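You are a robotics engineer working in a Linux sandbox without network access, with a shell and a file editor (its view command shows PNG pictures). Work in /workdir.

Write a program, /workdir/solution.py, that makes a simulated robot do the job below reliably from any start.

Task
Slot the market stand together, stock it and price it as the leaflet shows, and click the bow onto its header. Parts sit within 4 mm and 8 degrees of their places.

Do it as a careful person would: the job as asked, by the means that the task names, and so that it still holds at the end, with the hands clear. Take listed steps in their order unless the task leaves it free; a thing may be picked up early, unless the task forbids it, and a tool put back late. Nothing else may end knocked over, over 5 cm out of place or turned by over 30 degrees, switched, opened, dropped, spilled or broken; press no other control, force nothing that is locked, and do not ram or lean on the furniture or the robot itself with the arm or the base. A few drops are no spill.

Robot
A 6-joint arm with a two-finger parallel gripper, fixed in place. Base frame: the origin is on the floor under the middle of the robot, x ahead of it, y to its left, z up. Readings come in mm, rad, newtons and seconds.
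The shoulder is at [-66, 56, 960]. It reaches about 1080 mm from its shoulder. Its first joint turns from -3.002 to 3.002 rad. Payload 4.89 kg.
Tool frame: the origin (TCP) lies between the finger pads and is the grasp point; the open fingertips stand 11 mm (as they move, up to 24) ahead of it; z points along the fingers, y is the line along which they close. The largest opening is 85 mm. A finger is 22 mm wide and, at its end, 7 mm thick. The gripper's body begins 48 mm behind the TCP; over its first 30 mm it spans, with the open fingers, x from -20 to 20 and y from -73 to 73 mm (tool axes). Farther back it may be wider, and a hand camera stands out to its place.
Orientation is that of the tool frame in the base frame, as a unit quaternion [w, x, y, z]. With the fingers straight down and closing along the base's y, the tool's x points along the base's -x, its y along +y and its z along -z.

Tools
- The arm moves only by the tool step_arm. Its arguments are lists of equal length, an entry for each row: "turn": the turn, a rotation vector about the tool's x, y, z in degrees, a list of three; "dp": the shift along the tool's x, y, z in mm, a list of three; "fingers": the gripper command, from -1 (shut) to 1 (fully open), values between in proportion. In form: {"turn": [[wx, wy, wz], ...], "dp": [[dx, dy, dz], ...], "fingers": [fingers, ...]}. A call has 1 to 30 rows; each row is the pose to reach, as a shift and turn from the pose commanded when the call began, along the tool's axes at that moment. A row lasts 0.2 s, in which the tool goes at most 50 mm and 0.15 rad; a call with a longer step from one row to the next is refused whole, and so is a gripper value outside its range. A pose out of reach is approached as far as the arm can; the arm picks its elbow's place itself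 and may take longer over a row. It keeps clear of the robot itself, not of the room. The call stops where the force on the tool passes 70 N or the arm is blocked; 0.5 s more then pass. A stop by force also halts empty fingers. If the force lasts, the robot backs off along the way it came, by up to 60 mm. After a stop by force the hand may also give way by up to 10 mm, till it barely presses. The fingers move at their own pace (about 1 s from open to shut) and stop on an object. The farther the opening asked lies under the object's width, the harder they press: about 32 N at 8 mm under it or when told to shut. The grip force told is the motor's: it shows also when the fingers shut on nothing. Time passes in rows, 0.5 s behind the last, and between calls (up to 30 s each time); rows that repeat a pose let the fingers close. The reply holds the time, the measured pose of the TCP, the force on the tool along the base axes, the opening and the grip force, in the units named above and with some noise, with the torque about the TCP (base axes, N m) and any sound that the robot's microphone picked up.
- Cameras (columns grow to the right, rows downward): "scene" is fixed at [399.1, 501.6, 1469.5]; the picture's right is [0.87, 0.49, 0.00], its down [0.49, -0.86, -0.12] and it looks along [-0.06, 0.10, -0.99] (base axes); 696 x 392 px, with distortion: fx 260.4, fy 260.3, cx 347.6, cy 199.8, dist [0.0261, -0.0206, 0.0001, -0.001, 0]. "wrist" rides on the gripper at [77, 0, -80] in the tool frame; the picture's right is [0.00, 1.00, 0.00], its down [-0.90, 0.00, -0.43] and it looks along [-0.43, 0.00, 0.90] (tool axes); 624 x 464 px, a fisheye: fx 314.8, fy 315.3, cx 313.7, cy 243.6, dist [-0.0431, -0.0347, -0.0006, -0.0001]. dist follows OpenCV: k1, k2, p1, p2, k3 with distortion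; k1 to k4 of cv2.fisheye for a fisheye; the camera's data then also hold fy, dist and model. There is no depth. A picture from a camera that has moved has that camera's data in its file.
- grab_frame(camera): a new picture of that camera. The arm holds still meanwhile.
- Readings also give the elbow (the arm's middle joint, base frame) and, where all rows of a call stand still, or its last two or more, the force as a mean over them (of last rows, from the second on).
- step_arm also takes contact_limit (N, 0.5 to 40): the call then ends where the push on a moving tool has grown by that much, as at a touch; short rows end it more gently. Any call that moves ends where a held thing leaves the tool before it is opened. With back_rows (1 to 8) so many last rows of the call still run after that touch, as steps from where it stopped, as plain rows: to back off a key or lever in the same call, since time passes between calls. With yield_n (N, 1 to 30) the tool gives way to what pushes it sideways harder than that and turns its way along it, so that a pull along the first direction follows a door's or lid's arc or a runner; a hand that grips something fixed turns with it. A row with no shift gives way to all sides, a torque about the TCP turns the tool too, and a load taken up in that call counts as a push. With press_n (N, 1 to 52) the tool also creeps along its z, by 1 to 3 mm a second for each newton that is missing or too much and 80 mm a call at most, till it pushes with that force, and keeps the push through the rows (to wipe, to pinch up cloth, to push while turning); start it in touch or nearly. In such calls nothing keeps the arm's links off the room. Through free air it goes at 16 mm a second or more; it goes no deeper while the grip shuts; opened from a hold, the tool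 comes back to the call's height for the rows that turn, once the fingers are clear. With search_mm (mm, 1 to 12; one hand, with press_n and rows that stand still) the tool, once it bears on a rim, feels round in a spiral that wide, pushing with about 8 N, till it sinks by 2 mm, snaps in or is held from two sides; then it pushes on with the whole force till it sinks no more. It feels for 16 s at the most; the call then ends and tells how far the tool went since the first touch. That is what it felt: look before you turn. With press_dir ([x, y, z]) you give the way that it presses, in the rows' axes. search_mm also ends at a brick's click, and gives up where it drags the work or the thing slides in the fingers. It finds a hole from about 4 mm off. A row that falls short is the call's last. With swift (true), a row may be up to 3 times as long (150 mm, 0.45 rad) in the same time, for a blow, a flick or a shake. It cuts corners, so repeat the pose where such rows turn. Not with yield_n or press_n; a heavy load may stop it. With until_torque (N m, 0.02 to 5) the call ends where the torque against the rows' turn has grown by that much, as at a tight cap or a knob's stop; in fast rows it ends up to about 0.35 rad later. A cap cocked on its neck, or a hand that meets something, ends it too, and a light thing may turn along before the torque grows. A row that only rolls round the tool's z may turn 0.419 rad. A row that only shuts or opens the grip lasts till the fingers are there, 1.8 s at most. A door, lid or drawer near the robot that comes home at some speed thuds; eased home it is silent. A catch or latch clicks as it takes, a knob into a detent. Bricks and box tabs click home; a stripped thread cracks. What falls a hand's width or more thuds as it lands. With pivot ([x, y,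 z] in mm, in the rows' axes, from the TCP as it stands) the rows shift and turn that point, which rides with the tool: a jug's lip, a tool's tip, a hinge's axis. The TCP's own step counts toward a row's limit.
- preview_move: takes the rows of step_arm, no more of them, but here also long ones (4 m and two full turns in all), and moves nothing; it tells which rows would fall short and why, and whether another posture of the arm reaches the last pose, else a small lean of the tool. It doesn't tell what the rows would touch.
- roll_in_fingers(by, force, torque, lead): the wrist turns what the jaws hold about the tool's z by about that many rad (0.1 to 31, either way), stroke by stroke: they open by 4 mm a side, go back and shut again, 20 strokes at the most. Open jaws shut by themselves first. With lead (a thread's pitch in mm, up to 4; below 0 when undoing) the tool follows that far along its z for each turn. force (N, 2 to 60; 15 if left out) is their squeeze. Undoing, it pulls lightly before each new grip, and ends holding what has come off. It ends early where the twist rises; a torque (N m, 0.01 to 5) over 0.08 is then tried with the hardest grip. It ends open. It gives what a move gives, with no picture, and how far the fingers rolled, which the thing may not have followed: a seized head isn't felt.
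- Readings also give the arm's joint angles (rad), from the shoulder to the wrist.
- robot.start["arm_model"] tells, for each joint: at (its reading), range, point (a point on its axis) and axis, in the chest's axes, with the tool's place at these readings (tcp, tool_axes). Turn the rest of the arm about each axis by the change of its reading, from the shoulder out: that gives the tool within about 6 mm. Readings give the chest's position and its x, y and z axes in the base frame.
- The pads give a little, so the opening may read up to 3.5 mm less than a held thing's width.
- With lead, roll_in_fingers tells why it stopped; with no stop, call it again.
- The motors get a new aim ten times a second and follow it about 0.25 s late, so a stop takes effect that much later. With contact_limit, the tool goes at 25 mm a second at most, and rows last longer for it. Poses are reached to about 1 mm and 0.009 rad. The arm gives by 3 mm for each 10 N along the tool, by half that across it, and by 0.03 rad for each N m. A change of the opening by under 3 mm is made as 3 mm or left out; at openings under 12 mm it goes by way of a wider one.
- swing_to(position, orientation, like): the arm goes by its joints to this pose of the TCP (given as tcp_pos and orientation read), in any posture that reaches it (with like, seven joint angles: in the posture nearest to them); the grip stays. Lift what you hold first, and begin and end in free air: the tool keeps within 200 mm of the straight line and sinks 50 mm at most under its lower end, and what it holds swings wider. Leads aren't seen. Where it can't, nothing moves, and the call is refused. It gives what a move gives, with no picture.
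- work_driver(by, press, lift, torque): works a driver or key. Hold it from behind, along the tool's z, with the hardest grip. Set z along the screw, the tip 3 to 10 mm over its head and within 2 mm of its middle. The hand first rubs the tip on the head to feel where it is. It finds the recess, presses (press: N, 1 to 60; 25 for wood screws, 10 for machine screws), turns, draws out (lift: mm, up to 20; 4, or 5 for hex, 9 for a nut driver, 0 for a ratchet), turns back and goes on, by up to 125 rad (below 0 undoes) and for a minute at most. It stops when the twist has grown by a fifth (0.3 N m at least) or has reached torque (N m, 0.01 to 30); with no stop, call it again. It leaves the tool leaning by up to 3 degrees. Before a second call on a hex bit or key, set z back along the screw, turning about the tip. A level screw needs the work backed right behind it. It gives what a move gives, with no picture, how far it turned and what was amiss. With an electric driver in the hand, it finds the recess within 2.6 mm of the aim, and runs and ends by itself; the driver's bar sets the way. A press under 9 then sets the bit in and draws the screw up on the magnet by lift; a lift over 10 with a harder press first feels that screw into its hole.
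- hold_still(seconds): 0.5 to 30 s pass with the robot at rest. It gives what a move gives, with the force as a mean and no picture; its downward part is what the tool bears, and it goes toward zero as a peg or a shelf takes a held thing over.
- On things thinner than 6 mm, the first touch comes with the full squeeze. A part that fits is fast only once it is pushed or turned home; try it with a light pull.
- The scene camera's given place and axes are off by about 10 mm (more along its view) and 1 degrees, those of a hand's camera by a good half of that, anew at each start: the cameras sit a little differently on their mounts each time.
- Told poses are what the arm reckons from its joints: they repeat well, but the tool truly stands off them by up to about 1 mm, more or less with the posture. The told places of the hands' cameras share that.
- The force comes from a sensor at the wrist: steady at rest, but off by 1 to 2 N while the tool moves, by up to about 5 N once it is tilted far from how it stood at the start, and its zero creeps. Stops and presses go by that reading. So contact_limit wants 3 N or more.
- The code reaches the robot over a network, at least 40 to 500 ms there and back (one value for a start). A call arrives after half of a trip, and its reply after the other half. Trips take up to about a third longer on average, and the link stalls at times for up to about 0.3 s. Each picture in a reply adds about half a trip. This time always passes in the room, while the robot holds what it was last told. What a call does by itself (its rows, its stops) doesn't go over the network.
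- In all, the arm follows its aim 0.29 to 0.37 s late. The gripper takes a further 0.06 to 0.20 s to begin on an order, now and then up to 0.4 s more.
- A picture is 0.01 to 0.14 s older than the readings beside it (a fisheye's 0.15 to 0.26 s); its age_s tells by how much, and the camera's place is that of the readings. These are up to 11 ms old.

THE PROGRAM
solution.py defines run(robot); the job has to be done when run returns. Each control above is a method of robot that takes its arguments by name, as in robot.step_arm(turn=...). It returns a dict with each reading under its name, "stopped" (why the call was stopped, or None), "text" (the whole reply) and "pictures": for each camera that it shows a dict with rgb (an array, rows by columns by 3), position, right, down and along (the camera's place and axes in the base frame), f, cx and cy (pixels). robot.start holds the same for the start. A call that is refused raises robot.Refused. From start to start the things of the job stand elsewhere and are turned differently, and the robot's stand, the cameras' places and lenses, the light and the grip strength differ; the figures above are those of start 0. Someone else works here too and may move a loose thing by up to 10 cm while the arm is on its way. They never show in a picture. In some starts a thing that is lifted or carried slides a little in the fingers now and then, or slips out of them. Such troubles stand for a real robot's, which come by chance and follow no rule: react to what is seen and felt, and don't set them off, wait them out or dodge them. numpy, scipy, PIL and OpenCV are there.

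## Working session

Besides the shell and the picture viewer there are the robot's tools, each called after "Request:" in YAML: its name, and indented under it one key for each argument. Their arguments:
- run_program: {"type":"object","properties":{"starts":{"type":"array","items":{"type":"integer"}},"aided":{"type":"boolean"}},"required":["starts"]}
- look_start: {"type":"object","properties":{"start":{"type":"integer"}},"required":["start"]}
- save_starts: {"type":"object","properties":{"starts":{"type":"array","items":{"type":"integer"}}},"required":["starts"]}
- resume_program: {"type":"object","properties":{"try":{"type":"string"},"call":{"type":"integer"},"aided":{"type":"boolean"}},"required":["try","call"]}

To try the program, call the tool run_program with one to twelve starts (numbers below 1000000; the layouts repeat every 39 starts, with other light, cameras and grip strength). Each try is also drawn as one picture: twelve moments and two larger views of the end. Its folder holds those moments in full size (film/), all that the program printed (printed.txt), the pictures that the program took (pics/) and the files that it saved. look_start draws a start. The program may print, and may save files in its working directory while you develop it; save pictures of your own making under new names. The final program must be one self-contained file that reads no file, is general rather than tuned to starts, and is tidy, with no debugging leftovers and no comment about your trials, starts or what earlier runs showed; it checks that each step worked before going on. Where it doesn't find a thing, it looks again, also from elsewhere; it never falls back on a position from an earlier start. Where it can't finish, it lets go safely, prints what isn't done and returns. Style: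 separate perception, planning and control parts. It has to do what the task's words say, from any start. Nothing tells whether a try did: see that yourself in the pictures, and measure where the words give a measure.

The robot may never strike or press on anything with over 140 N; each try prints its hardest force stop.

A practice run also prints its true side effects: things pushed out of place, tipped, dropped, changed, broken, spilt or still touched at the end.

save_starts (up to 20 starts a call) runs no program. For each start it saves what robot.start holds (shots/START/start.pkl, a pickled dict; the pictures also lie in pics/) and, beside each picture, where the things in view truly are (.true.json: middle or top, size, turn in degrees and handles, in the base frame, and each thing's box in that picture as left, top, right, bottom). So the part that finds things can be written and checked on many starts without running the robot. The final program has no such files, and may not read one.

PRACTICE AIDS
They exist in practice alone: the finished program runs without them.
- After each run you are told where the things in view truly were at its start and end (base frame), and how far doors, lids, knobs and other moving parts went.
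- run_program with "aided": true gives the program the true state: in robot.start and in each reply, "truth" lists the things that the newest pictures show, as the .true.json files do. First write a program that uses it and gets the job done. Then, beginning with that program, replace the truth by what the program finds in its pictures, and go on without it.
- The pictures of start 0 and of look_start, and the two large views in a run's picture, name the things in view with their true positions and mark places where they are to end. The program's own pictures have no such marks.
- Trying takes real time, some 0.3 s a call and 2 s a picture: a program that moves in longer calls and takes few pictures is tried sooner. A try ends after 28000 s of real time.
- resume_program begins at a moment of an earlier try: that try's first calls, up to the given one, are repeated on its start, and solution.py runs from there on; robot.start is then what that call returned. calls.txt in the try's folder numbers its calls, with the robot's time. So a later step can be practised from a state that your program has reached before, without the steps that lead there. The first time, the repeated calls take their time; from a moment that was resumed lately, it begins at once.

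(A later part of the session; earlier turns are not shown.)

View /workdir/view/m.png

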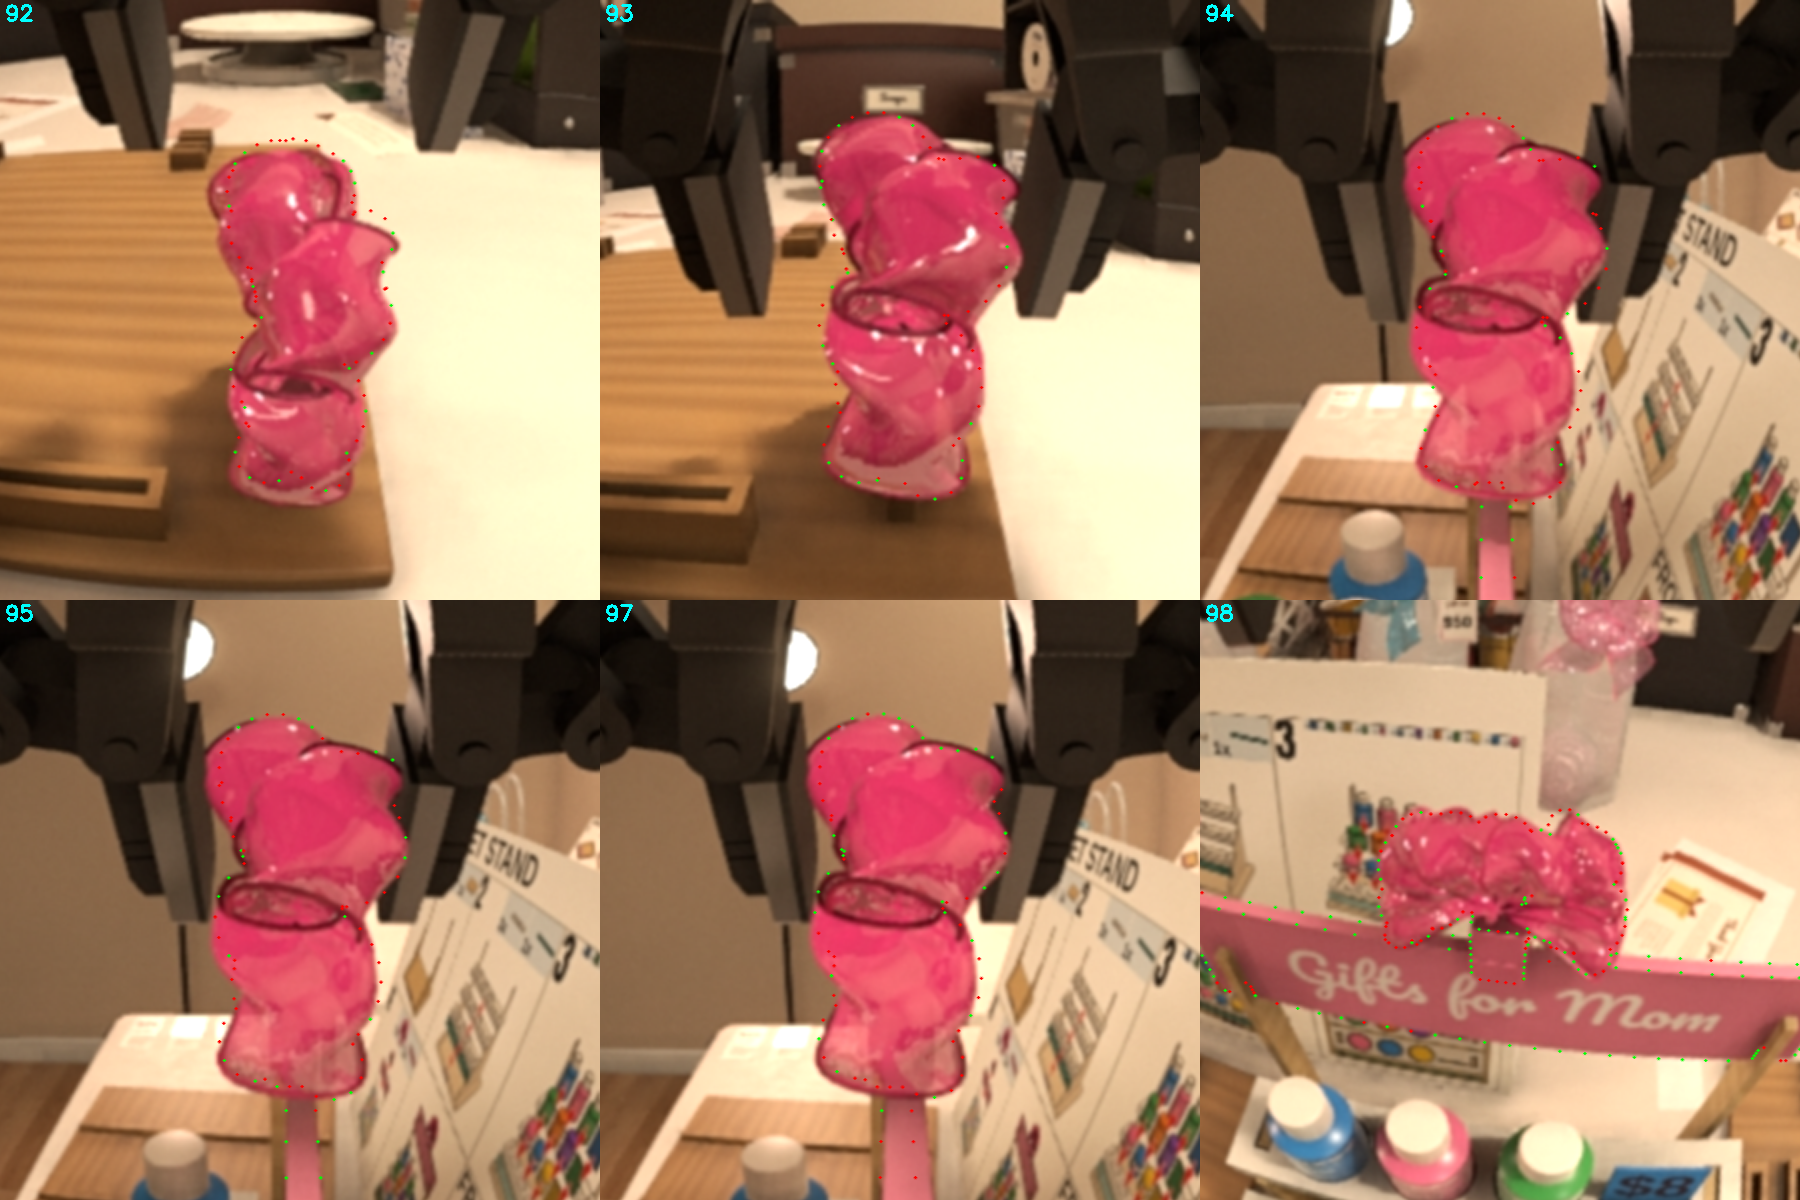

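```bash
cd /workdir && wc -l src/*.py && cat src/p1*.py src/p2*.py
```

```text
   86 src/p1.py
  264 src/p2.py
  477 src/p3.py
  297 src/p4.py
   64 src/p5.py
  333 src/p6.py
 1521 total
"""Builds, stocks and prices the market stand as its leaflet shows, and clicks the bow on.

Lengths are in mm and angles in degrees. A pose is a 4 x 4 matrix in the robot's base frame.
A part's own frame has its origin in the middle of its underside; once the part is in the
stand, x points to the stand's right, y to its back and z up.
"""
import collections
import functools
import itertools
import math

import cv2
import numpy as np
from scipy import ndimage
from scipy.spatial.transform import Rotation

# ======================================================================================
# Geometry
# ======================================================================================

X, Y, Z = np.eye(3)
inv = np.linalg.inv


def unit(v):
    v = np.asarray(v, float)
    return v / np.maximum(np.linalg.norm(v, axis=-1, keepdims=True), 1e-9)


def pose_of(axes, origin):
    pose = np.tile(np.eye(4), np.shape(axes)[:-2] + (1, 1))
    pose[..., :3, :3], pose[..., :3, 3] = axes, origin
    return pose


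def shift(*offset):
    return pose_of(np.eye(3), np.ravel(offset))


def turn(axis, degrees):
    return pose_of(Rotation.from_rotvec(np.multiply(axis, math.radians(degrees))).as_matrix(), 0)


def twist(step):
    """The small motion with this shift (mm) and rotation vector (degrees)."""
    return pose_of(Rotation.from_rotvec(np.radians(step[..., 3:])).as_matrix(), step[..., :3])


def apply(pose, points):
    return np.asarray(points, float) @ pose[:3, :3].T + pose[:3, 3]


def apply_all(poses, points):
    return points @ np.swapaxes(poses[..., :3, :3], -1, -2) + poses[..., None, :3, 3]


def rotation_between(a, b):
    """The rotation vector (degrees) that turns pose a into pose b, along a's axes."""
    return np.degrees(Rotation.from_matrix(a[:3, :3].T @ b[:3, :3]).as_rotvec())


def distance(a, b):
    return float(np.linalg.norm(a[:3, 3] - b[:3, 3]))


def angle(a, b):
    return float(np.linalg.norm(rotation_between(a, b)))


def blend(a, b, share):
    axes = (a @ turn(rotation_between(a, b), share))[:3, :3]
    return pose_of(axes, a[:3, 3] + share * (b[:3, 3] - a[:3, 3]))


def yaw_of(pose):
    return math.degrees(math.atan2(pose[1, 0], pose[0, 0]))


def lean_of(pose):
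    return math.degrees(math.acos(np.clip(pose[2, 2], -1, 1)))


def at_height(pose, z):
    return shift(Z * (z - pose[2, 3])) @ pose


# ======================================================================================
# The kit: shapes of its parts, and their places as the leaflet shows them
# ======================================================================================

TABLE = 760.0


def box(x0, x1, y0, y1, z0, z1):
    """A solid is two opposite corners and the number of axes in which it is round."""
    return [x0, y0, z0, x1, y1, z1, 0]


def drum(radius, z0, z1):
    return [-radius, -radius, z0, radius, radius, z1, 2]


def ball(x, y, z, radius):
    return [x - radius, y - radius, z - radius, x + radius, y + radius, z + radius, 3]


def loop(corners, dark=0):
    """Edge samples (point, tangent, direction to the darker side) round a polygon."""
    corners = np.asarray(corners, float)
    return np.vstack([line(a, b, dark * np.cross(Z, unit(b - a)))
                      for a, b in zip(corners, np.roll(corners, -1, 0))])


def line(a, b, dark=(0, 0, 0)):
    a, b = np.asarray(a, float), np.asarray(b, float)
    length = np.linalg.norm(b - a)
    count = max(3, int(1.4 * math.sqrt(length)))
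    points = a + np.outer(np.linspace(0, 1, count + 2)[1:-1], b - a)
    return np.hstack([points, np.tile(np.r_[unit(b - a), dark], (count, 1))])


def rectangle(x, y, z, width, depth, dark=0):
    return loop([(x + i * width / 2, y + j * depth / 2, z)
                 for i, j in ((-1, -1), (1, -1), (1, 1), (-1, 1))], dark)


def circle(x, y, z, radius, dark=0, count=32):
    around = np.arange(count) * 2 * math.pi / count
    out = np.column_stack([np.cos(around), np.sin(around), 0 * around])
    return np.hstack([out * radius + (x, y, z), np.cross(Z, out), -dark * out])


def plate(outline, thickness, normal):
    """The edges of an upright plate whose outline is given as (along, up) pairs."""
    along, half = (Y if normal[0] else X), normal * thickness / 2
    corners = np.array([a * along + z * Z for a, z in outline])
    return np.vstack([loop(corners - half), loop(corners + half)]
                     + [line(c - half, c + half) for c in corners])


def slab(width, depth, height):
    return plate([(-width / 2, 0), (width / 2, 0), (width / 2, height), (-width / 2, height)], depth, Y)


def surface_points(solid, spacing):
    low, high, round_in = np.asarray(solid[:3], float), np.asarray(solid[3:6], float), int(solid[6])
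    ticks = [np.linspace(a, b, int((b - a) / spacing) + 2) for a, b in zip(low, high)]
    grid = np.stack(np.meshgrid(*ticks), -1).reshape(-1, 3)
    points = grid[((grid == low) | (grid == high)).any(1)] - (low + high) / 2
    if round_in:
        points[:, :round_in] = unit(points[:, :round_in]) * np.abs(points[:, :round_in]).max(1, keepdims=True)
    return points + (low + high) / 2


def scattered(points, count):
    """So many of the points, each as far as can be from those before it."""
    chosen, gaps = [], np.full(len(points), np.inf)
    for _ in range(count):
        chosen.append(points[gaps.argmax()])
        gaps = np.minimum(gaps, np.linalg.norm(points - chosen[-1], axis=1))
    return np.array(chosen)


def blocked(eye, points, solids):
    """Which of the sight lines from eye to points pass through one of the solids."""
    way = (points - eye)[:, None]
    way = np.where(np.abs(way) < 1e-6, 1e-6, way)
    low, high = (solids[:, :3] + 0.3 - eye) / way, (solids[:, 3:6] - 0.3 - eye) / way
    first, last = np.minimum(low, high).max(2), np.maximum(low, high).min(2)
    if solids[:, 6].any():
        rounded = np.arange(3) < solids[:, 6:]
        start, way = (eye - (solids[:, :3] + solids[:, 3:6]) / 2) * rounded, way * rounded
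        pace = (way ** 2).sum(2) + 1e-12
        nearest = -(way * start).sum(2) / pace
        spread = nearest ** 2 - ((start ** 2).sum(1) - ((solids[:, 3] - solids[:, 0]) / 2 - 0.4) ** 2) / pace
        spread = np.sign(spread) * np.sqrt(np.abs(spread))
        first, last = np.maximum(first, nearest - spread), np.minimum(last, nearest + spread)
    return ((first < last) & (first < 1) & (last > 0)).any(1)


class Shape:
    """Solids, their sharp edges, and the round walls and balls that show as contours.

    Its spots are a sample of points just under the surface; they are coloured up to the height of a cap.
    """

    def __init__(self, solids, edges, walls=(), cap=math.inf):
        self.solids, self.edges, self.walls = np.array(solids, float), np.vstack(edges), walls
        self.low, self.high = self.solids[:, :3].min(0), self.solids[:, 3:6].max(0)
        self.middle = (self.low + self.high) / 2
        self.hulls = [surface_points(solid, 6) for solid in self.solids]
        self.skin = np.vstack(self.hulls)
        spots = scattered(self.skin, 100)
        self.spots = spots + 1.5 * np.sign(self.middle - spots) * (self.high - self.low > 8)
        self.coloured = self.spots[:, 2] < cap

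    def outline(self, eye):
        """The edge samples, with the contours as they are seen from this point.

        An edge beyond a face that is seen nearly edge-on is left out, as it is easily taken for the near one.
        """
        edges, out = self.edges, math.hypot(eye[0], eye[1])
        for axis in np.flatnonzero(self.high - self.low < 8):
            grazed = 0.2 * np.linalg.norm(eye - self.middle) * np.eye(3)[axis]
            edges = edges[~blocked(eye + grazed, edges[:, :3], self.solids) & ~blocked(eye - grazed, edges[:, :3], self.solids)]
        edges = [edges]
        for (radius, z0, z1), sign in itertools.product(self.walls, (-1, 1)):
            if out > radius + 3:
                bearing = math.atan2(eye[1], eye[0]) + sign * math.acos(radius / out)
                foot = radius * np.array([math.cos(bearing), math.sin(bearing), 0])
                edges.append(line(foot + z0 * Z, foot + z1 * Z))
        for solid in self.solids[self.solids[:, 6] == 3]:
            centre, radius = (solid[:3] + solid[3:6]) / 2, (solid[3] - solid[0]) / 2
            near, sight = radius / max(np.linalg.norm(eye - centre), radius + 1), unit(eye - centre)
            across = unit(np.cross(sight, Z) + 1e-6 * X)
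            ring = circle(0, 0, radius * near, radius * math.sqrt(1 - near ** 2), count=int(2.2 * radius))
            ring = (ring.reshape(-1, 3) @ np.array([across, np.cross(sight, across), sight])).reshape(-1, 9)
            ring[:, :3] += centre
            edges.append(ring[~blocked(eye, 3 * ring[:, :3] - 2 * eye, self.solids)])
        return np.vstack(edges)


SIDE_X = 112.0                      # the sides stand this far left and right of the middle
SHELF_Y = (-64.4, -2.7, 59.0)       # front, middle and back shelf
STEP_Z = (41.0, 76.0, 111.0)        # the steps that they rest on, above a side's underside
RISER_Y = (-101.4, -34.0, 28.2, 93.4)
STRIP_Y, HEADER_Y = -105.0, 103.0
SIDE_Z = 7.0                        # a side's underside above the base's
WELL_X, WELL_Z = (-78.75, -26.25, 26.25), 4.0
CARD_X, CARD_Y = 78.2, -8.0


def side_shape():
    outline = [(-80, 0), (-80, 11), (-114.3, 11), (-114.3, 33), (-108.6, 33), (-108.6, 22), (-101.4, 22)]
    solids = [box(-3, 3, -80, 80, 0, 11), box(-3, 3, -114.3, 112.6, 11, 22), box(-3, 3, -114.3, -108.6, 22, 33),
              box(-3, 3, 93.4, 112.6, 22, 206.5), box(-3, 3, 93.4, 99.4, 206.5, 231),
              box(-3, 3, 106.6, 112.6, 206.5, 231)]
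    for y, z, front, back in zip(SHELF_Y, STEP_Z, RISER_Y, RISER_Y[1:]):
        outline += [(front, z), (y - 12, z), (y - 12, z + 12), (y + 12, z + 12), (y + 12, z), (back, z)]
        solids += [box(-3, 3, front, back, 22, z), box(-3, 3, y - 12, y + 12, z, z + 12)]
    outline += [(93.4, 231), (99.4, 231), (99.4, 206.5), (106.6, 206.5), (106.6, 231), (112.6, 231),
                (112.6, 11), (80, 11), (80, 0)]
    return Shape(solids, [plate(outline, 6, X)])


def board_shape(height, notch):
    """The name strip or the header: a board with a notch underneath for each side."""
    outline = [(-128, height), (-128, 0)]
    for x in (-SIDE_X, SIDE_X):
        outline += [(x - 3.6, 0), (x - 3.6, notch), (x + 3.6, notch), (x + 3.6, 0)]
    return Shape([box(-128, 128, -3, 3, 0, height)], [plate(outline + [(128, 0), (128, height)], 6, Y)])


BASE = Shape([box(-135, 135, -116, 116, 0, 18)],
             [slab(270, 232, 18)] + [rectangle(x, 0, 18, 9, 164, dark=1) for x in (-SIDE_X, SIDE_X)])
SIDE = side_shape()
STRIP = board_shape(26, 8)
HEADER = board_shape(62, 12)
SHELF = Shape([box(-128, 128, -28, 28, 0, 14)],
              [slab(256, 56, 14), rectangle(CARD_X, CARD_Y, 14, 47, 5, dark=1)]
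              + [rectangle(x, 0, 14, 9, 27, dark=1) for x in (-SIDE_X, SIDE_X)]
              + [circle(x, 0, 14, 21.75, dark=1) for x in WELL_X])
CARD = Shape([box(-22, 22, -1, 1, 0, 48)], [slab(44, 2, 48)])
FIZZER = Shape([drum(20, 0, 24), ball(0, 0, 24, 20)], [circle(0, 0, 0, 20)], walls=[(20, 0, 24)])
CANDLE = Shape([drum(20, 0, 50)], [circle(0, 0, 0, 20), circle(0, 0, 49.5, 19.8)], walls=[(20, 0, 49)])
LOTION = Shape([drum(20, 0, 46), drum(15, 46, 50), drum(12, 50, 72)],
               [circle(0, 0, 0, 20), circle(0, 0, 46, 20), circle(0, 0, 71.5, 11.8), circle(0, 0, 52.5, 12.2)],
               walls=[(20, 0, 46), (12, 53, 71)], cap=52)
BOW = Shape([box(-8.8, 8.8, -6.1, 6.1, 0, 27.5)] + [ball(*lobe) for lobe in (
    (-30, 6, 20, 6), (-29, -5, 15, 5), (-29, 3, 39, 9), (-28, -1, 29, 11), (-26, -6, 49, 9), (-23, 0, 29, 10),
    (-23, -3, 52, 11), (-18, -2, 50, 10), (-17, -11, 58, 5), (-15, 1, 32, 8), (-10, 4, 57, 9), (-1, 3, 50, 9),
    (0, 4, 60, 10), (1, 1, 43, 9), (3, -2, 31, 7), (12, 1, 48, 11), (14, 1, 55, 11), (18, 9, 55, 6), (21, 0, 33, 10),
    (25, -5, 51, 9), (26, 6, 25, 5), (26, -2, 44, 12), (29, 4, 36, 7), (31, -1, 27, 9), (32, 6, 20, 5))],
            [slab(17.6, 12.2, 27.5)])

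RACK_X, RACK_Y = (-127.9, -91.8), -31.6
HOLDER_X, HOLDER_Y = (-45.0, 12.0, 69.0), -134.2
STRIP_STORE, HEADER_STORE, STUB = (0, 109, 8), (0, 138, 8), (123.7, -112.0, 8)
TRAY = Shape([box(-144.7, 144.7, -149, 149, 0, 8), box(120.7, 126.7, -127, -97, 8, 26)]
             + [box(x - 9, x + 9, RACK_Y - 90, RACK_Y + 90, 8, 20) for x in RACK_X]
             + [box(x - 26.5, x + 26.5, HOLDER_Y - 6, HOLDER_Y + 6, 8, 21.5) for x in HOLDER_X]
             + [box(x - 10, x + 10, y - 8, y + 8, 8, 20) for x in (-70, 70) for y in (109, 138)],
             [slab(289.4, 298, 8), slab(6, 30, 18) + np.r_[STUB, np.zeros(6)]]
             + [rectangle(x, RACK_Y, 20, *size) for x in RACK_X for size in ((18, 180), (8.5, 164, 1))]
             + [rectangle(x, HOLDER_Y, 21.5, *size) for x in HOLDER_X for size in ((53, 12), (47, 5, 1))])


def leaflet_shape():
    """The leaflet leans back by 14 degrees; its printed frames help to find it."""
    sheet = np.vstack([rectangle(0, 156.5, 0, 420, 297), rectangle(134.5, 67.5, 0, 119, 105, dark=1),
                       line((-200, 143, 0), (200, 143, 0)), line((-200, 274, 0), (200, 274, 0))]
                      + [line((x, 18, 0), (x, 274, 0)) for x in (-67, 67)]
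                      + [circle(x, y, 0, 10, dark=1, count=8) for x in (100, 123, 146) for y in (39, 66, 93)])
    leaning = (sheet.reshape(-1, 3) @ turn(X, 76)[:3, :3].T).reshape(-1, 9)
    return Shape([box(-210, 210, z / 4 + 0.5, z / 4 + 8, z - 12, z) for z in range(12, 301, 12)], [leaning])


LEAFLET = leaflet_shape()


# How far a thing at rest strays from where it is expected: three shifts and three turns.
PLAY = {BASE: (3, 3, 0, 0, 0, 1), TRAY: (3, 3, 0, 0, 0, 1), SIDE: (2, 3, 0, 0, 1.5, 1), STRIP: (3, 2, 0, 1.5, 0, 1),
        HEADER: (3, 2, 0, 2, 0, 1), SHELF: (3, 3, 0, 0, 0, 1.5), CARD: (2, 2, 0, 3, 0, 2), BOW: (4, 2, 1, 4, 4, 3),
        FIZZER: (3, 3, 0, 0, 0, 0), CANDLE: (3, 3, 0, 0, 0, 0), LOTION: (3, 3, 0, 0, 0, 0)}
LYING_PLAY = (3, 3, 2, 4, 4, 5)

# Where the tray holds things that can't stand by themselves.
RACKS = {SIDE: [shift(x, RACK_Y, 8) for x in RACK_X], STRIP: [shift(STRIP_STORE)], HEADER: [shift(HEADER_STORE)],
         CARD: [shift(x, HOLDER_Y, 8) for x in HOLDER_X],
         BOW: [shift(STUB) @ shift(0, 0, 8.3) @ turn(Z, yaw) for yaw in (90, -90)]}

# The leaflet's shelves from front to back: the kind of goods, their colours from left to right, the card's colour.
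STOCK = (("fizzer", FIZZER, ("pink", "blue", "yellow"), "yellow"),
         ("candle", CANDLE, ("green", "orange", "purple"), "green"),
         ("lotion", LOTION, ("blue", "pink", "green"), "blue"))


class Place:
    """Where a part belongs: on one other place's part, or across two of them."""

    def __init__(self, name, shape, colour, supports, offset):
        self.name, self.shape, self.colour, self.supports, self.offset = name, shape, colour, supports, offset
        self.part = None

    @property
    def pose(self):
        poses = [(place.pose if place.part is None else place.part.pose) for place in self.supports]
        if len(poses) == 1:
            return poses[0] @ shift(self.offset)
        left, right = (apply(pose, self.offset) for pose in poses)
        return shift((left + right) / 2) @ turn(Z, math.degrees(math.atan2(*(right - left)[1::-1])))


def leaflet_places(base):
    """All places, in the order of the leaflet's steps."""
    foot = Place("base", BASE, None, [], None)
    foot.part = base
    sides = [Place(f"{name} side", SIDE, None, [foot], (x, 0, SIDE_Z))
             for name, x in (("left", -SIDE_X), ("right", SIDE_X))]
    strip = Place("name strip", STRIP, "teal", sides, (0, STRIP_Y, 14))
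    shelves = [Place(f"{name} shelf", SHELF, None, sides, (0, y, z))
               for name, y, z in zip(("front", "middle", "back"), SHELF_Y, STEP_Z)]
    goods = [Place(f"{colour} {kind}", shape, colour, [shelf], (x, 0, WELL_Z))
             for shelf, (kind, shape, colours, _) in zip(shelves, STOCK) for colour, x in zip(colours, WELL_X)]
    cards = [Place(f"{colour} card", CARD, colour, [shelf], (CARD_X, CARD_Y, WELL_Z))
             for shelf, (*_, colour) in zip(shelves, STOCK)]
    header = Place("header", HEADER, "pink", sides, (0, HEADER_Y, 194.5))
    return [*sides, strip, *shelves, *goods, *cards, header, Place("bow", BOW, "pink", [header], (0, 0, 51))]
```

```bash
cd /workdir && cat src/p3*.py
```

```text
# ======================================================================================
# Perception
# ======================================================================================


COLOURS = {"yellow": (0.42, 1.3, 0.17, 0.7), "orange": (0.66, 1.5, -0.17, 0.13),    # ranges of warmth and tint
           "pink": (0.1, 1.0, -1.1, -0.16), "purple": (-0.5, 0.22, -0.8, -0.22),
           "blue": (-1.1, -0.1, -0.18, 0.09), "green": (-0.2, 0.44, 0.18, 0.9), "teal": (-0.7, 0.02, 0.1, 0.4)}


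def likeness(rgb, colour):
    """How well white-balanced pixels match a colour, from 0 to 1.

    Shade and light bounced off the wood change a pixel's warmth but hardly its green or magenta tint.
    """
    level = np.abs(rgb).mean(-1)
    warmth, tint = rgb @ (0.883, -0.035, -0.848) / (level + 25), rgb @ (-0.469, 1.0, -0.531) / (level + 6)
    cold, warm, magenta, green = COLOURS[colour]
    inside = np.minimum(np.minimum(warmth - cold, warm - warmth), np.minimum(tint - magenta, green - tint))
    return np.clip(inside / 0.12 + 0.5, 0, 1)


class Thing:
    """Something with a shape, and where it was last seen (pose is None while that is unknown)."""

    def __init__(self, name, shape, colour=None, pose=None):
        self.name, self.shape, self.colour, self.pose = name, shape, colour, pose

    @property
    def middle(self):
        return apply(self.pose, self.shape.middle)

    @property
    def play(self):
        return np.array(PLAY[self.shape] if lean_of(self.pose) < 15 else LYING_PLAY, float)

    @property
    def pivot(self):
        """An upright frame at the thing's middle."""
        return shift(self.middle) @ turn(Z, yaw_of(self.pose))


def tip_depth(opening):
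    """How far the fingertips stand ahead of the TCP."""
    return math.sqrt(57.1 ** 2 - (opening / 2 - 5.2) ** 2) - 32.7


def finger_boxes(opening):
    """The two fingers in the tool frame: pad, rib, and the chains of boxes that stand for their links."""
    tip, half = tip_depth(opening), opening / 2
    one = [box(-11, 11, half, half + 7.5, tip - 38, tip), box(-7, 7, half, half + 14, tip - 40, tip - 6)]
    for wide, start, end in ((19.5, (half + 7.5, tip - 44.5), (12.7, -77)),
                             (14, (half + 7.5, tip - 44.5), (half + 25.5, tip - 51)),
                             (14, (half + 25.5, tip - 51), (56 + 0.25 * min(half, 28), -64 - 0.55 * half))):
        one += [box(-wide, wide, y - 6.5, y + 6.5, z - 6.5, z + 6.5)
                for y, z in np.linspace(start, end, 2 + int(math.dist(start, end) / 10))]
    return np.array([[b[0], min(side * b[1], side * b[4]), b[2], b[3], max(side * b[1], side * b[4]), b[5], 0]
                     for b in one for side in (1, -1)])


class Camera:
    """What has been learnt about the wrist camera: its mounting error and its colour cast."""

    def __init__(self):
        self.mount, self.white = np.eye(4), np.ones(3, np.float32)


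class Picture:
    def __init__(self, data, camera, hand, opening):
        self.camera, self.hand = camera, hand
        self.fingers = np.vstack([finger_boxes(opening), box(-20, 20, -40, 40, -90, -48)]) + box(-2, 2, -2, 2, -2, 2)
        u, _, v = np.linalg.svd(np.column_stack([data["right"], data["down"], data["along"]]))
        self.told = pose_of(u @ v, data["position"])
        self.focal, self.centre = np.array([data["f"], data["fy"]]), np.array([data["cx"], data["cy"]])
        self.lens = np.r_[data["dist"][3::-1], 1]
        self.image = cv2.GaussianBlur(data["rgb"].astype(np.float32), (0, 0), 0.6)

    @property
    def pose(self):
        return self.told @ self.camera.mount

    def pixels(self, local):
        """Where points given in the camera's frame show in the picture."""
        out = np.maximum(np.hypot(local[..., 0], local[..., 1]), 1e-9)
        off_axis = np.minimum(np.arctan2(out, local[..., 2]), 1.3)
        scale = off_axis * np.polyval(self.lens, off_axis ** 2) / out
        return local[..., :2] * scale[..., None] * self.focal + self.centre

    def project(self, points):
        return self.pixels(apply(inv(self.pose), points))

    def rays(self, pixels):
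        flat = (np.asarray(pixels, float) - self.centre) / self.focal
        off_axis = bent = np.linalg.norm(flat, axis=-1, keepdims=True)
        for _ in range(12):
            off_axis = np.minimum(bent / np.polyval(self.lens, off_axis ** 2), 1.3)
        return np.concatenate([unit(flat) * np.sin(off_axis), np.cos(off_axis)], -1) @ self.pose[:3, :3].T

    def framed(self, pixels):
        return (((pixels > 4) & (pixels < np.array(self.image.shape[1::-1]) - 5)).all(-1)
                & (np.linalg.norm(pixels - self.centre, axis=-1) < 0.93 * self.focal[0]))

    def colours(self, pixels):
        pixels = np.asarray(pixels, np.float32)
        return cv2.remap(self.image, pixels[..., 0], pixels[..., 1], cv2.INTER_CUBIC, borderMode=cv2.BORDER_REPLICATE)

    def shows(self, points, things):
        """Which points are in the picture and hidden by neither the hand nor one of the things."""
        seen, eye = self.framed(self.project(points)), self.pose[:3, 3]
        screens = [(t.pose, t.shape.solids) for t in things if t.pose is not None]
        for pose, solids in screens + [(self.hand, self.fingers)]:
            into = inv(pose)
            seen[seen] = ~blocked(apply(into, eye), apply(into, points[seen]), solids)
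        return seen


class Edges:
    """The colour edges that a picture has near a thing's outline, and how they tie to its pose."""

    PEAKS = 4

    def __init__(self, picture, thing, things, reach, pivot):
        to_camera = inv(picture.pose) @ thing.pose
        samples = thing.shape.outline(inv(to_camera)[:3, 3])
        samples = samples[picture.shows(apply(thing.pose, samples[:, :3]), things)]
        local = apply(to_camera, samples[:, :3])
        pixels = picture.pixels(local)
        slope = np.stack([(picture.pixels(local + 0.01 * axis) - pixels) / 0.01 for axis in (X, Y, Z)], -1)
        tangent = np.einsum("nij,nj->ni", slope, samples[:, 3:6] @ to_camera[:3, :3].T)
        tangent = unit(tangent)
        normal = tangent[:, ::-1] * (1, -1)
        by_camera = np.einsum("ni,nij->nj", normal, slope)
        to_pivot = inv(pivot) @ picture.pose
        by_pivot = by_camera @ to_pivot[:3, :3].T
        self.by_pose = np.hstack([by_pivot, np.radians(np.cross(apply(to_pivot, local), by_pivot))])
        self.by_mount = -np.hstack([by_camera, np.radians(np.cross(local, by_camera))])
        self.samples, self.pixels, self.normal = samples, pixels, normal
        self.offsets = self.weights = np.zeros((len(samples), self.PEAKS))
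        if len(samples):
            darker = np.sign((by_camera @ to_camera[:3, :3] * samples[:, 6:]).sum(1))
            self.measure(picture, pixels, tangent, normal, darker, thing.colour, reach)

    def measure(self, picture, pixels, tangent, normal, darker, colour, reach):
        steps = np.arange(-2 * int(reach) - 6, 2 * int(reach) + 7) / 2
        scan = pixels[:, None] + steps[:, None] * normal[:, None]
        profile = sum(picture.colours(scan + side * tangent[:, None]) for side in (-1, 0, 1)) / 3
        light = (np.abs(profile) / 255) ** 2.2
        strength = np.linalg.norm(light[:, 2:] - light[:, :-2], axis=2)
        before, at, after = strength[:, 1:-3], strength[:, 2:-2], strength[:, 3:-1]
        change = (profile[:, 4:-2] - profile[:, 2:-4]) / (profile[:, 3:-3].mean(2, keepdims=True) + 30)
        contrast = (change ** 2).sum(2)
        weight = contrast / (contrast + 0.045 ** 2) * (at > before) * (at >= after)
        weight *= change.sum(2) * darker[:, None] <= 0
        if colour is not None:
            own = likeness(profile / picture.camera.white, colour)
            weight *= 0.3 + 0.7 * np.maximum(own[:, :-6], own[:, 6:])
        place = steps[3:-3] + 0.25 * (after - before) / np.maximum(2 * at - before - after, 1e-9)
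        best = np.argsort(-weight / (1 + (steps[3:-3] / reach) ** 2), 1)[:, :self.PEAKS]
        self.offsets = np.clip(np.take_along_axis(place, best, 1), -2 * reach, 2 * reach)
        self.weights = np.take_along_axis(weight, best, 1)


def agree(slopes, offsets, weights, pull, guesses, widths):
    """Robust least squares from several guesses at once: the best step and each sample's support.

    The unknowns are scaled so that their prior has unit spread; pull is where that prior lies.
    """
    steps, slopes = np.asarray(guesses, np.float32), slopes.astype(np.float32)
    offsets, weights = offsets.astype(np.float32), weights.astype(np.float32)
    squares = (slopes[:, :, None] * slopes[:, None]).reshape(len(slopes), -1)
    size = slopes.shape[1]
    for width in widths:
        misses = offsets - (steps @ slopes.T)[..., None]
        support = weights * np.exp(-0.5 * (misses / width) ** 2)
        pick = support.argmax(2)[..., None]
        miss, support = (np.take_along_axis(a, pick, 2)[..., 0] for a in (misses, support))
        score = support.sum(1) - 0.5 * ((steps - pull) ** 2).sum(1)
        trust = support / max(width, 0.9) ** 2
        stiffness = (trust @ squares).reshape(-1, size, size) + np.eye(size)
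        force = (trust * miss) @ slopes + pull - steps
        steps = steps + np.linalg.solve(stiffness, force[..., None])[..., 0].astype(np.float32)
    return steps[score.argmax()].astype(float), support[score.argmax()]


WORTH = 12


def fit(group, pictures, things, spread, pivot=None):
    """Moves a rigid group of things onto the edges in the pictures; returns the share of its outline found.

    spread holds the expected error of the pose: three shifts and three turns about the pivot.
    The edges of one picture err together, so they count as only a few samples against that.
    """
    pivot = group[0].pivot if pivot is None else pivot
    spread, pull, support = np.array(spread, float), np.zeros(6), np.zeros(1)
    random, shape = np.random.default_rng(0), group[0].shape
    nearest = min(np.linalg.norm(group[0].middle - picture.pose[:3, 3]) for picture in pictures)
    stray = max(spread[:3].max(), math.radians(spread[3:].max()) * (shape.high - shape.middle).max())
    reach = np.clip(2.5 * stray * pictures[0].focal[0] / nearest, 4, 24)
    for count, scale, far, worth, widths in ((60, 1.2, reach, 50, (3, 2, 1.5, 1, 1)),
                                             (20, 0.6, reach, 40, (2, 1.5, 1, 1)), (0, 0, 3, WORTH, (1, 0.7, 0.7, 0.7))):
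        edges = [Edges(picture, thing, things, far, pivot) for picture in pictures for thing in group]
        slopes, offsets, weights = (np.vstack([getattr(e, key) for e in edges])
                                    for key in ("by_pose", "offsets", "weights"))
        if len(slopes) < 12:
            return 0.0
        guesses = np.vstack([np.zeros(6), scale * random.standard_normal((count, 6)) * (spread > 0)])
        share = min(1, worth * len(pictures) / len(slopes))
        step, support = agree(slopes * spread, offsets, share * weights, pull, guesses, widths)
        for thing in group:
            thing.pose = pivot @ twist(step * spread) @ inv(pivot) @ thing.pose
        pivot, pull = pivot @ twist(step * spread), pull - step
    return float(support.mean() / share)


def calibrate(camera, pictures, marks, things):
    """Finds the camera's mounting error together with the poses of flat things seen in all pictures."""
    spread = np.r_[[6, 6, 9, 0.7, 0.7, 0.7], np.tile([4, 4, 0, 0, 0, 1], len(marks))]
    random = np.random.default_rng(0)
    for count, reach, widths in ((60, 20, (8, 5, 4, 3, 2, 1.5)), (20, 10, (4, 3, 2, 1.5)), (0, 4, (1.5, 1, 0.7)),
                                 (0, 3, (0.7, 0.7, 0.7))):
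        slopes, offsets, weights = [], [], []
        for picture, (k, mark) in itertools.product(pictures, enumerate(marks, 1)):
            edges = Edges(picture, mark, things, reach, mark.pose)
            rows = np.zeros((len(edges.offsets), len(spread)))
            rows[:, :6], rows[:, 6 * k:6 * k + 6] = edges.by_mount, edges.by_pose
            slopes.append(rows * spread)
            offsets.append(edges.offsets)
            weights.append(edges.weights)
        guesses = np.vstack([0 * spread, reach / 20 * random.standard_normal((count, len(spread)))])
        step, support = agree(np.vstack(slopes), np.vstack(offsets), np.vstack(weights), 0, guesses, widths)
        step = (step * spread).reshape(-1, 6)
        camera.mount = camera.mount @ twist(step[0])
        for mark, own in zip(marks, step[1:]):
            mark.pose = mark.pose @ twist(own)
    return float(support.mean())


def balance_white(camera, pictures, shelves, things):
    """Takes the camera's colour cast from the white shelves, where they are not overexposed."""
    spots = np.vstack([apply(shelf.pose, [(x, y, 14.5) for x in (-101, -52, 0, 52, 101) for y in (-21, 21)])
                       for shelf in shelves])
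    seen = np.vstack([picture.colours(picture.project(spots)[None])[0][picture.shows(spots, things)]
                      for picture in pictures])
    white = np.median(seen[seen.max(1) <= max(235, np.percentile(seen.max(1), 10))], 0)
    camera.white = white / white.mean()


def plane_grid(frame, cells, cell):
    """The points of a square grid in the frame's level plane."""
    ticks = (np.arange(cells) - cells // 2) * cell
    return apply(frame, np.stack(np.meshgrid(ticks, ticks, [0]), -1)[:, :, 0])


def in_view(picture, grid, things):
    coarse = grid[2::4, 2::4]
    seen = picture.shows(coarse.reshape(-1, 3), things).reshape(coarse.shape[:2])
    return cv2.resize(cv2.erode(seen.astype(np.float32), np.ones((2, 2))), grid.shape[1::-1])


def find_outline(shape, pictures, frame, yaws, count, things=()):
    """The best places, apart from each other, for a flat shape whose top lies in the frame's plane."""
    cells, cell = 512, 3.0
    grid, field, views = plane_grid(frame, cells, cell), 0, 0.5
    for picture in pictures:
        image = np.log(picture.colours(picture.project(grid)).clip(0) + 20)
        doubled = ((np.gradient(image, axis=1) + 1j * np.gradient(image, axis=0)) ** 2).sum(2)
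        seen = in_view(picture, grid, things)
        field, views = field + seen * doubled / (np.abs(doubled) + 0.01), views + seen
    spectrum = np.fft.fft2(ndimage.gaussian_filter(field / views, 0.8))
    top = np.median(shape.edges[:, 2])
    edges = shape.edges[(np.abs(shape.edges[:, 5]) < 0.1) & (np.abs(shape.edges[:, 2] - top) < 7)]
    scores = []
    for yaw in yaws:
        spots, tangents = apply(turn(Z, yaw), edges[:, :3]), apply(turn(Z, yaw), edges[:, 3:6])
        template = np.zeros((cells, cells), complex)
        np.add.at(template, tuple(np.round(spots[:, 1::-1] / cell).astype(int).T), -(tangents @ (1, 1j, 0)) ** 2)
        scores.append(np.fft.ifft2(spectrum * np.fft.fft2(template).conj()).real.astype(np.float32) / len(edges))
    scores, turns, found = np.max(scores, 0), np.argmax(scores, 0), []
    for _ in range(count):
        best = np.unravel_index(scores.argmax(), scores.shape)
        pose = pose_of(frame[:3, :3], grid[best] - top * Z) @ turn(Z, yaws[turns[best]])
        found.append((scores[best], pose))
        scores[(np.abs(apply(inv(pose), grid)[..., :2]) < 0.85 * (shape.high - shape.low)[:2]).all(2)] = -1
    return found


def coverage(thing, pictures, things):
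    """How much of the thing, where it should show, has its colour; None if it shows too little."""
    spots, others = apply(thing.pose, thing.shape.spots[thing.shape.coloured]), [t for t in things if t is not thing]
    seen = np.concatenate([likeness(picture.colours(picture.project(spots)[None])[0] / picture.camera.white,
                                    thing.colour)[picture.shows(spots, others)] for picture in pictures])
    return float(seen.mean()) if len(seen) > len(spots) / 3 else None


def silhouette(picture, pose, hulls):
    cover = np.zeros(picture.image.shape[:2], np.uint8)
    for hull in hulls:
        cv2.fillConvexPoly(cover, cv2.convexHull(picture.project(apply(pose, hull)).round().astype(np.int32)), 1)
    return cover > 0


def evidence(picture, colour, things):
    """A map of where the picture speaks for (above zero) or against a thing of this colour."""
    votes = likeness(picture.image / picture.camera.white, colour) - 0.3
    screens = [(t.pose, t.shape.hulls, t.colour == colour or t.shape is LEAFLET) for t in things
               if t.pose is not None and t.shape not in (BASE, TRAY)]
    for pose, hulls, alike in screens + [(picture.hand, [surface_points(b, 20) for b in picture.fingers], False)]:
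        cover = silhouette(picture, pose, hulls)
        votes[cover] = -0.1 if alike else votes[cover].clip(0)
    votes[~picture.framed(np.indices(votes.shape[::-1]).T)] = 0
    return cv2.GaussianBlur(votes.astype(np.float32), (0, 0), 1)


def rests(shape):
    """The ways in which a shape may stand or lie on a level surface, with its middle over the origin."""
    tips = (0, 90) if shape.walls else (-105, -75, 75, 105) if shape is BOW else (-90, 90)
    poses = [turn(Z, yaw) @ turn(X, tip) @ shift(-shape.middle)
             for tip in tips for yaw in range(0, 360 if tip else 1, 12)]
    return np.array([shift(0, 0, -apply(pose, shape.skin)[:, 2].min()) @ pose for pose in poses])


def colour_guesses(shape, pictures, maps, ground, count):
    """The poses, apart from each other, in which the shape lies best within the evidence for it."""

    def votes(points):
        pixels = [picture.project(points).round().astype(int) for picture in pictures]
        return sum(image[at[..., 1].clip(0, len(image) - 1), at[..., 0].clip(0, len(image.T) - 1)]
                   for image, at in zip(maps, pixels))

    lift = (shape.high - shape.low).min() / 2
    ground = ground[np.argsort(-votes(ground[:, None] + np.outer((0.5, 1, 1.5), lift * Z)).sum(1))[:400]]
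    poses = np.array([shift(spot) for spot in ground]) @ rests(shape)[:, None]
    scores = np.concatenate([votes(apply_all(some, shape.spots[:40])) @ np.where(shape.coloured[:40], 1, -1)
                             for some in poses])
    poses, guesses = np.vstack(poses), []
    for _ in range(count):
        guesses.append(poses[scores.argmax()])
        scores[np.abs(apply_all(poses - guesses[-1], shape.spots[:8])).max((1, 2)) < 22] = -np.inf
    return guesses


def find_coloured(thing, pictures, things, ground, guesses=()):
    """Gives a thing the pose that best explains the pictures; returns the share of its outline found.

    ground holds the points on which it may rest, guesses some poses to try beside those.
    """
    thing.pose, shape, trials = None, thing.shape, []
    maps = [evidence(picture, thing.colour, things) for picture in pictures]
    for thing.pose in list(guesses) + colour_guesses(shape, pictures, maps, ground, 10 if shape is BOW else 5):
        upright = lean_of(thing.pose) < 1
        if shape is BOW and not upright:
            fit([thing], pictures, things, (4, 4, 5, 10, 10, 6))
        support = fit([thing], pictures, things, thing.play)
        explained = sum(image[silhouette(picture, thing.pose, shape.hulls)].sum()
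                        for picture, image in zip(pictures, maps))
        trials.append((support * max(explained, 0) * (1.2 if upright else 1), support, thing.pose))
    _, support, thing.pose = max(trials, key=lambda trial: trial[0])
    return support


class Scene:
    """What is known of the things on the table."""

    def __init__(self):
        self.camera = Camera()
        self.base, self.tray, self.leaflet = Thing("base", BASE), Thing("tray", TRAY), Thing("leaflet", LEAFLET)
        self.places = leaflet_places(self.base)
        self.parts = [Thing(place.name, place.shape, place.colour) for place in self.places]
        self.things = [self.base, self.tray, self.leaflet] + self.parts

    @property
    def stand(self):
        return [self.base] + [place.part for place in self.places if place.part]

    def loose(self, *shapes):
        """The parts that are not yet in the stand, of these shapes and in their order."""
        return [part for shape in shapes for part in self.parts if part.shape is shape and part not in self.stand]

    def racks(self, shape):
        """The tray's places for this shape that no other part takes up."""
        poses = [self.tray.pose @ rack for rack in RACKS.get(shape, ())]
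        return [pose for pose in poses
                if all(part.pose is None or distance(part.pose, pose) > 12 for part in self.parts)]

    def find_base_and_tray(self, pictures, frame):
        """Sets both, with what the tray's racks may hold and a leaflet close behind; returns whether they show."""
        yaws = range(-45, 46, 2)
        [(score, base)] = find_outline(BASE, pictures, frame @ shift(0, 0, 18), yaws, 1)
        trays = [found for found in find_outline(TRAY, pictures, frame @ shift(0, 0, 16), yaws, 3)
                 if distance(found[1], base) > 250]
        note('base/tray', score, [t[0] for t in trays])  #DEV
        if score < 0.28 or not trays or trays[0][0] < 0.2:
            return False
        self.base.pose, self.tray.pose = base, at_height(trays[0][1], TABLE)
        self.leaflet.pose = base @ shift(-215, 125, 0)
        for part in self.loose(SIDE, STRIP, HEADER):
            part.pose = None
            part.pose = self.racks(part.shape)[0]
        return True

    def find_leaflet(self, pictures):
        """Places the leaflet, which the arm must keep clear of; unless it shows, it is taken to be close."""
        trials = [(0.4, self.leaflet.pose)]
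        for back, yaw in itertools.product((125, 150, 175), (0, -4, 4)):
            self.leaflet.pose = self.base.pose @ turn(Z, yaw) @ shift(-215, back, 0)
            trials.append((fit([self.leaflet], pictures, self.things, (12, 10, 0, 0, 0, 2)), self.leaflet.pose))
        support, self.leaflet.pose = max(trials, key=lambda trial: trial[0])
        note('leaflet', support, show(self.leaflet.pose, self.base.pose), self.camera.white)  #DEV

    def find_shelves(self, pictures):
        """Looks for the loose shelves that have no pose, at the heights of their rails, the base and the table."""
        yaws = [yaw + flip for yaw in range(-44, 45, 2) for flip in (0, 180)]
        for height in (30, 14):
            lost = [part for part in self.loose(SHELF) if part.pose is None]
            frame = at_height(self.base.pose, TABLE + height)
            for _, pose in find_outline(SHELF, pictures, frame, yaws, 5) if lost else ():
                if lost and all(t.pose is None or distance(t.pose, pose) > 40 for t in self.parts if t.shape is SHELF):
                    lost[0].pose = pose
                    if fit(lost[:1], pictures, self.things, (5, 5, 0, 0, 0, 2)) > 0.45:
                        lost.pop(0)
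                    else:
                        lost[0].pose = None

    def confirm(self, thing, pictures, scale=1.0):
        """Refines the pose of a thing at rest; if the pictures don't show it there, it is left as it was."""
        before = thing.pose
        support = fit([thing], pictures, self.things, scale * thing.play)
        colour = coverage(thing, pictures, self.things) if thing.colour else None
        note('  confirm', thing.name, '%.2f' % support, colour and round(colour, 2), show(thing.pose, before))  #DEV
        if support > 0.25 and (colour is None or colour > 0.3):
            return True
        thing.pose = before
        return False

    def find_in_racks(self, part, pictures):
        """Tries the free racks for a part, first those where most of its colour shows."""
        part.pose, trials = None, []
        for part.pose in self.racks(part.shape):
            trials.append((part.colour and coverage(part, pictures, self.things) or 0, part.pose))
        for _, part.pose in sorted(trials, key=lambda trial: -trial[0]):
            if self.confirm(part, pictures):
                return True
        part.pose = None
        return False

    def search(self, part, pictures, ground):
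        """Looks for a part wherever it may be; returns whether it was found."""
        part.pose = None
        if part.shape is SHELF:
            self.find_shelves(pictures)
        elif (part.shape is BOW or not self.find_in_racks(part, pictures)) and part.colour:
            support = find_coloured(part, pictures, self.things, ground, self.racks(BOW) if part.shape is BOW else ())
            colour = coverage(part, pictures, self.things) or 0
            note('  search', part.name, '%.2f %.2f' % (support, colour), show(part.pose, self.tray.pose))  #DEV
            if support < 0.3 or colour < 0.35:
                part.pose = None
            elif part.shape.walls and lean_of(part.pose) < 1:
                part.pose = pose_of(self.tray.pose[:3, :3], part.pose[:3, 3])
        return part.pose is not None

    def track_stand(self, pictures, scale=1.0):
        fit(self.stand, pictures, self.things, scale * np.array((1.5, 1.5, 0, 0, 0, 0.4)))

    def misfit(self, part, place, pictures):
        """How far a part is from its place, in mm and degrees; None if the pictures don't show it near there."""
        support = fit([part], pictures, self.things, (2, 2, 2, 3, 3, 3) if part.shape.high[0] < 50 and part.shape is not SIDE
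                      else (2, 2, 2, 2, 1, 1))
        colour = coverage(part, pictures, self.things) if part.colour else None
        note('  misfit', part.name, '%.2f' % support, colour and round(colour, 2), show(part.pose, place.pose))  #DEV
        if support < 0.25 or (colour is not None and colour < 0.3):
            return None
        off = inv(place.pose) @ part.pose
        turned = lean_of(off) if part.shape.walls else min(angle(off, turn(Z, yaw)) for yaw in (0, 180))
        return float(np.linalg.norm(apply(off, part.shape.middle) - part.shape.middle)), turned
```

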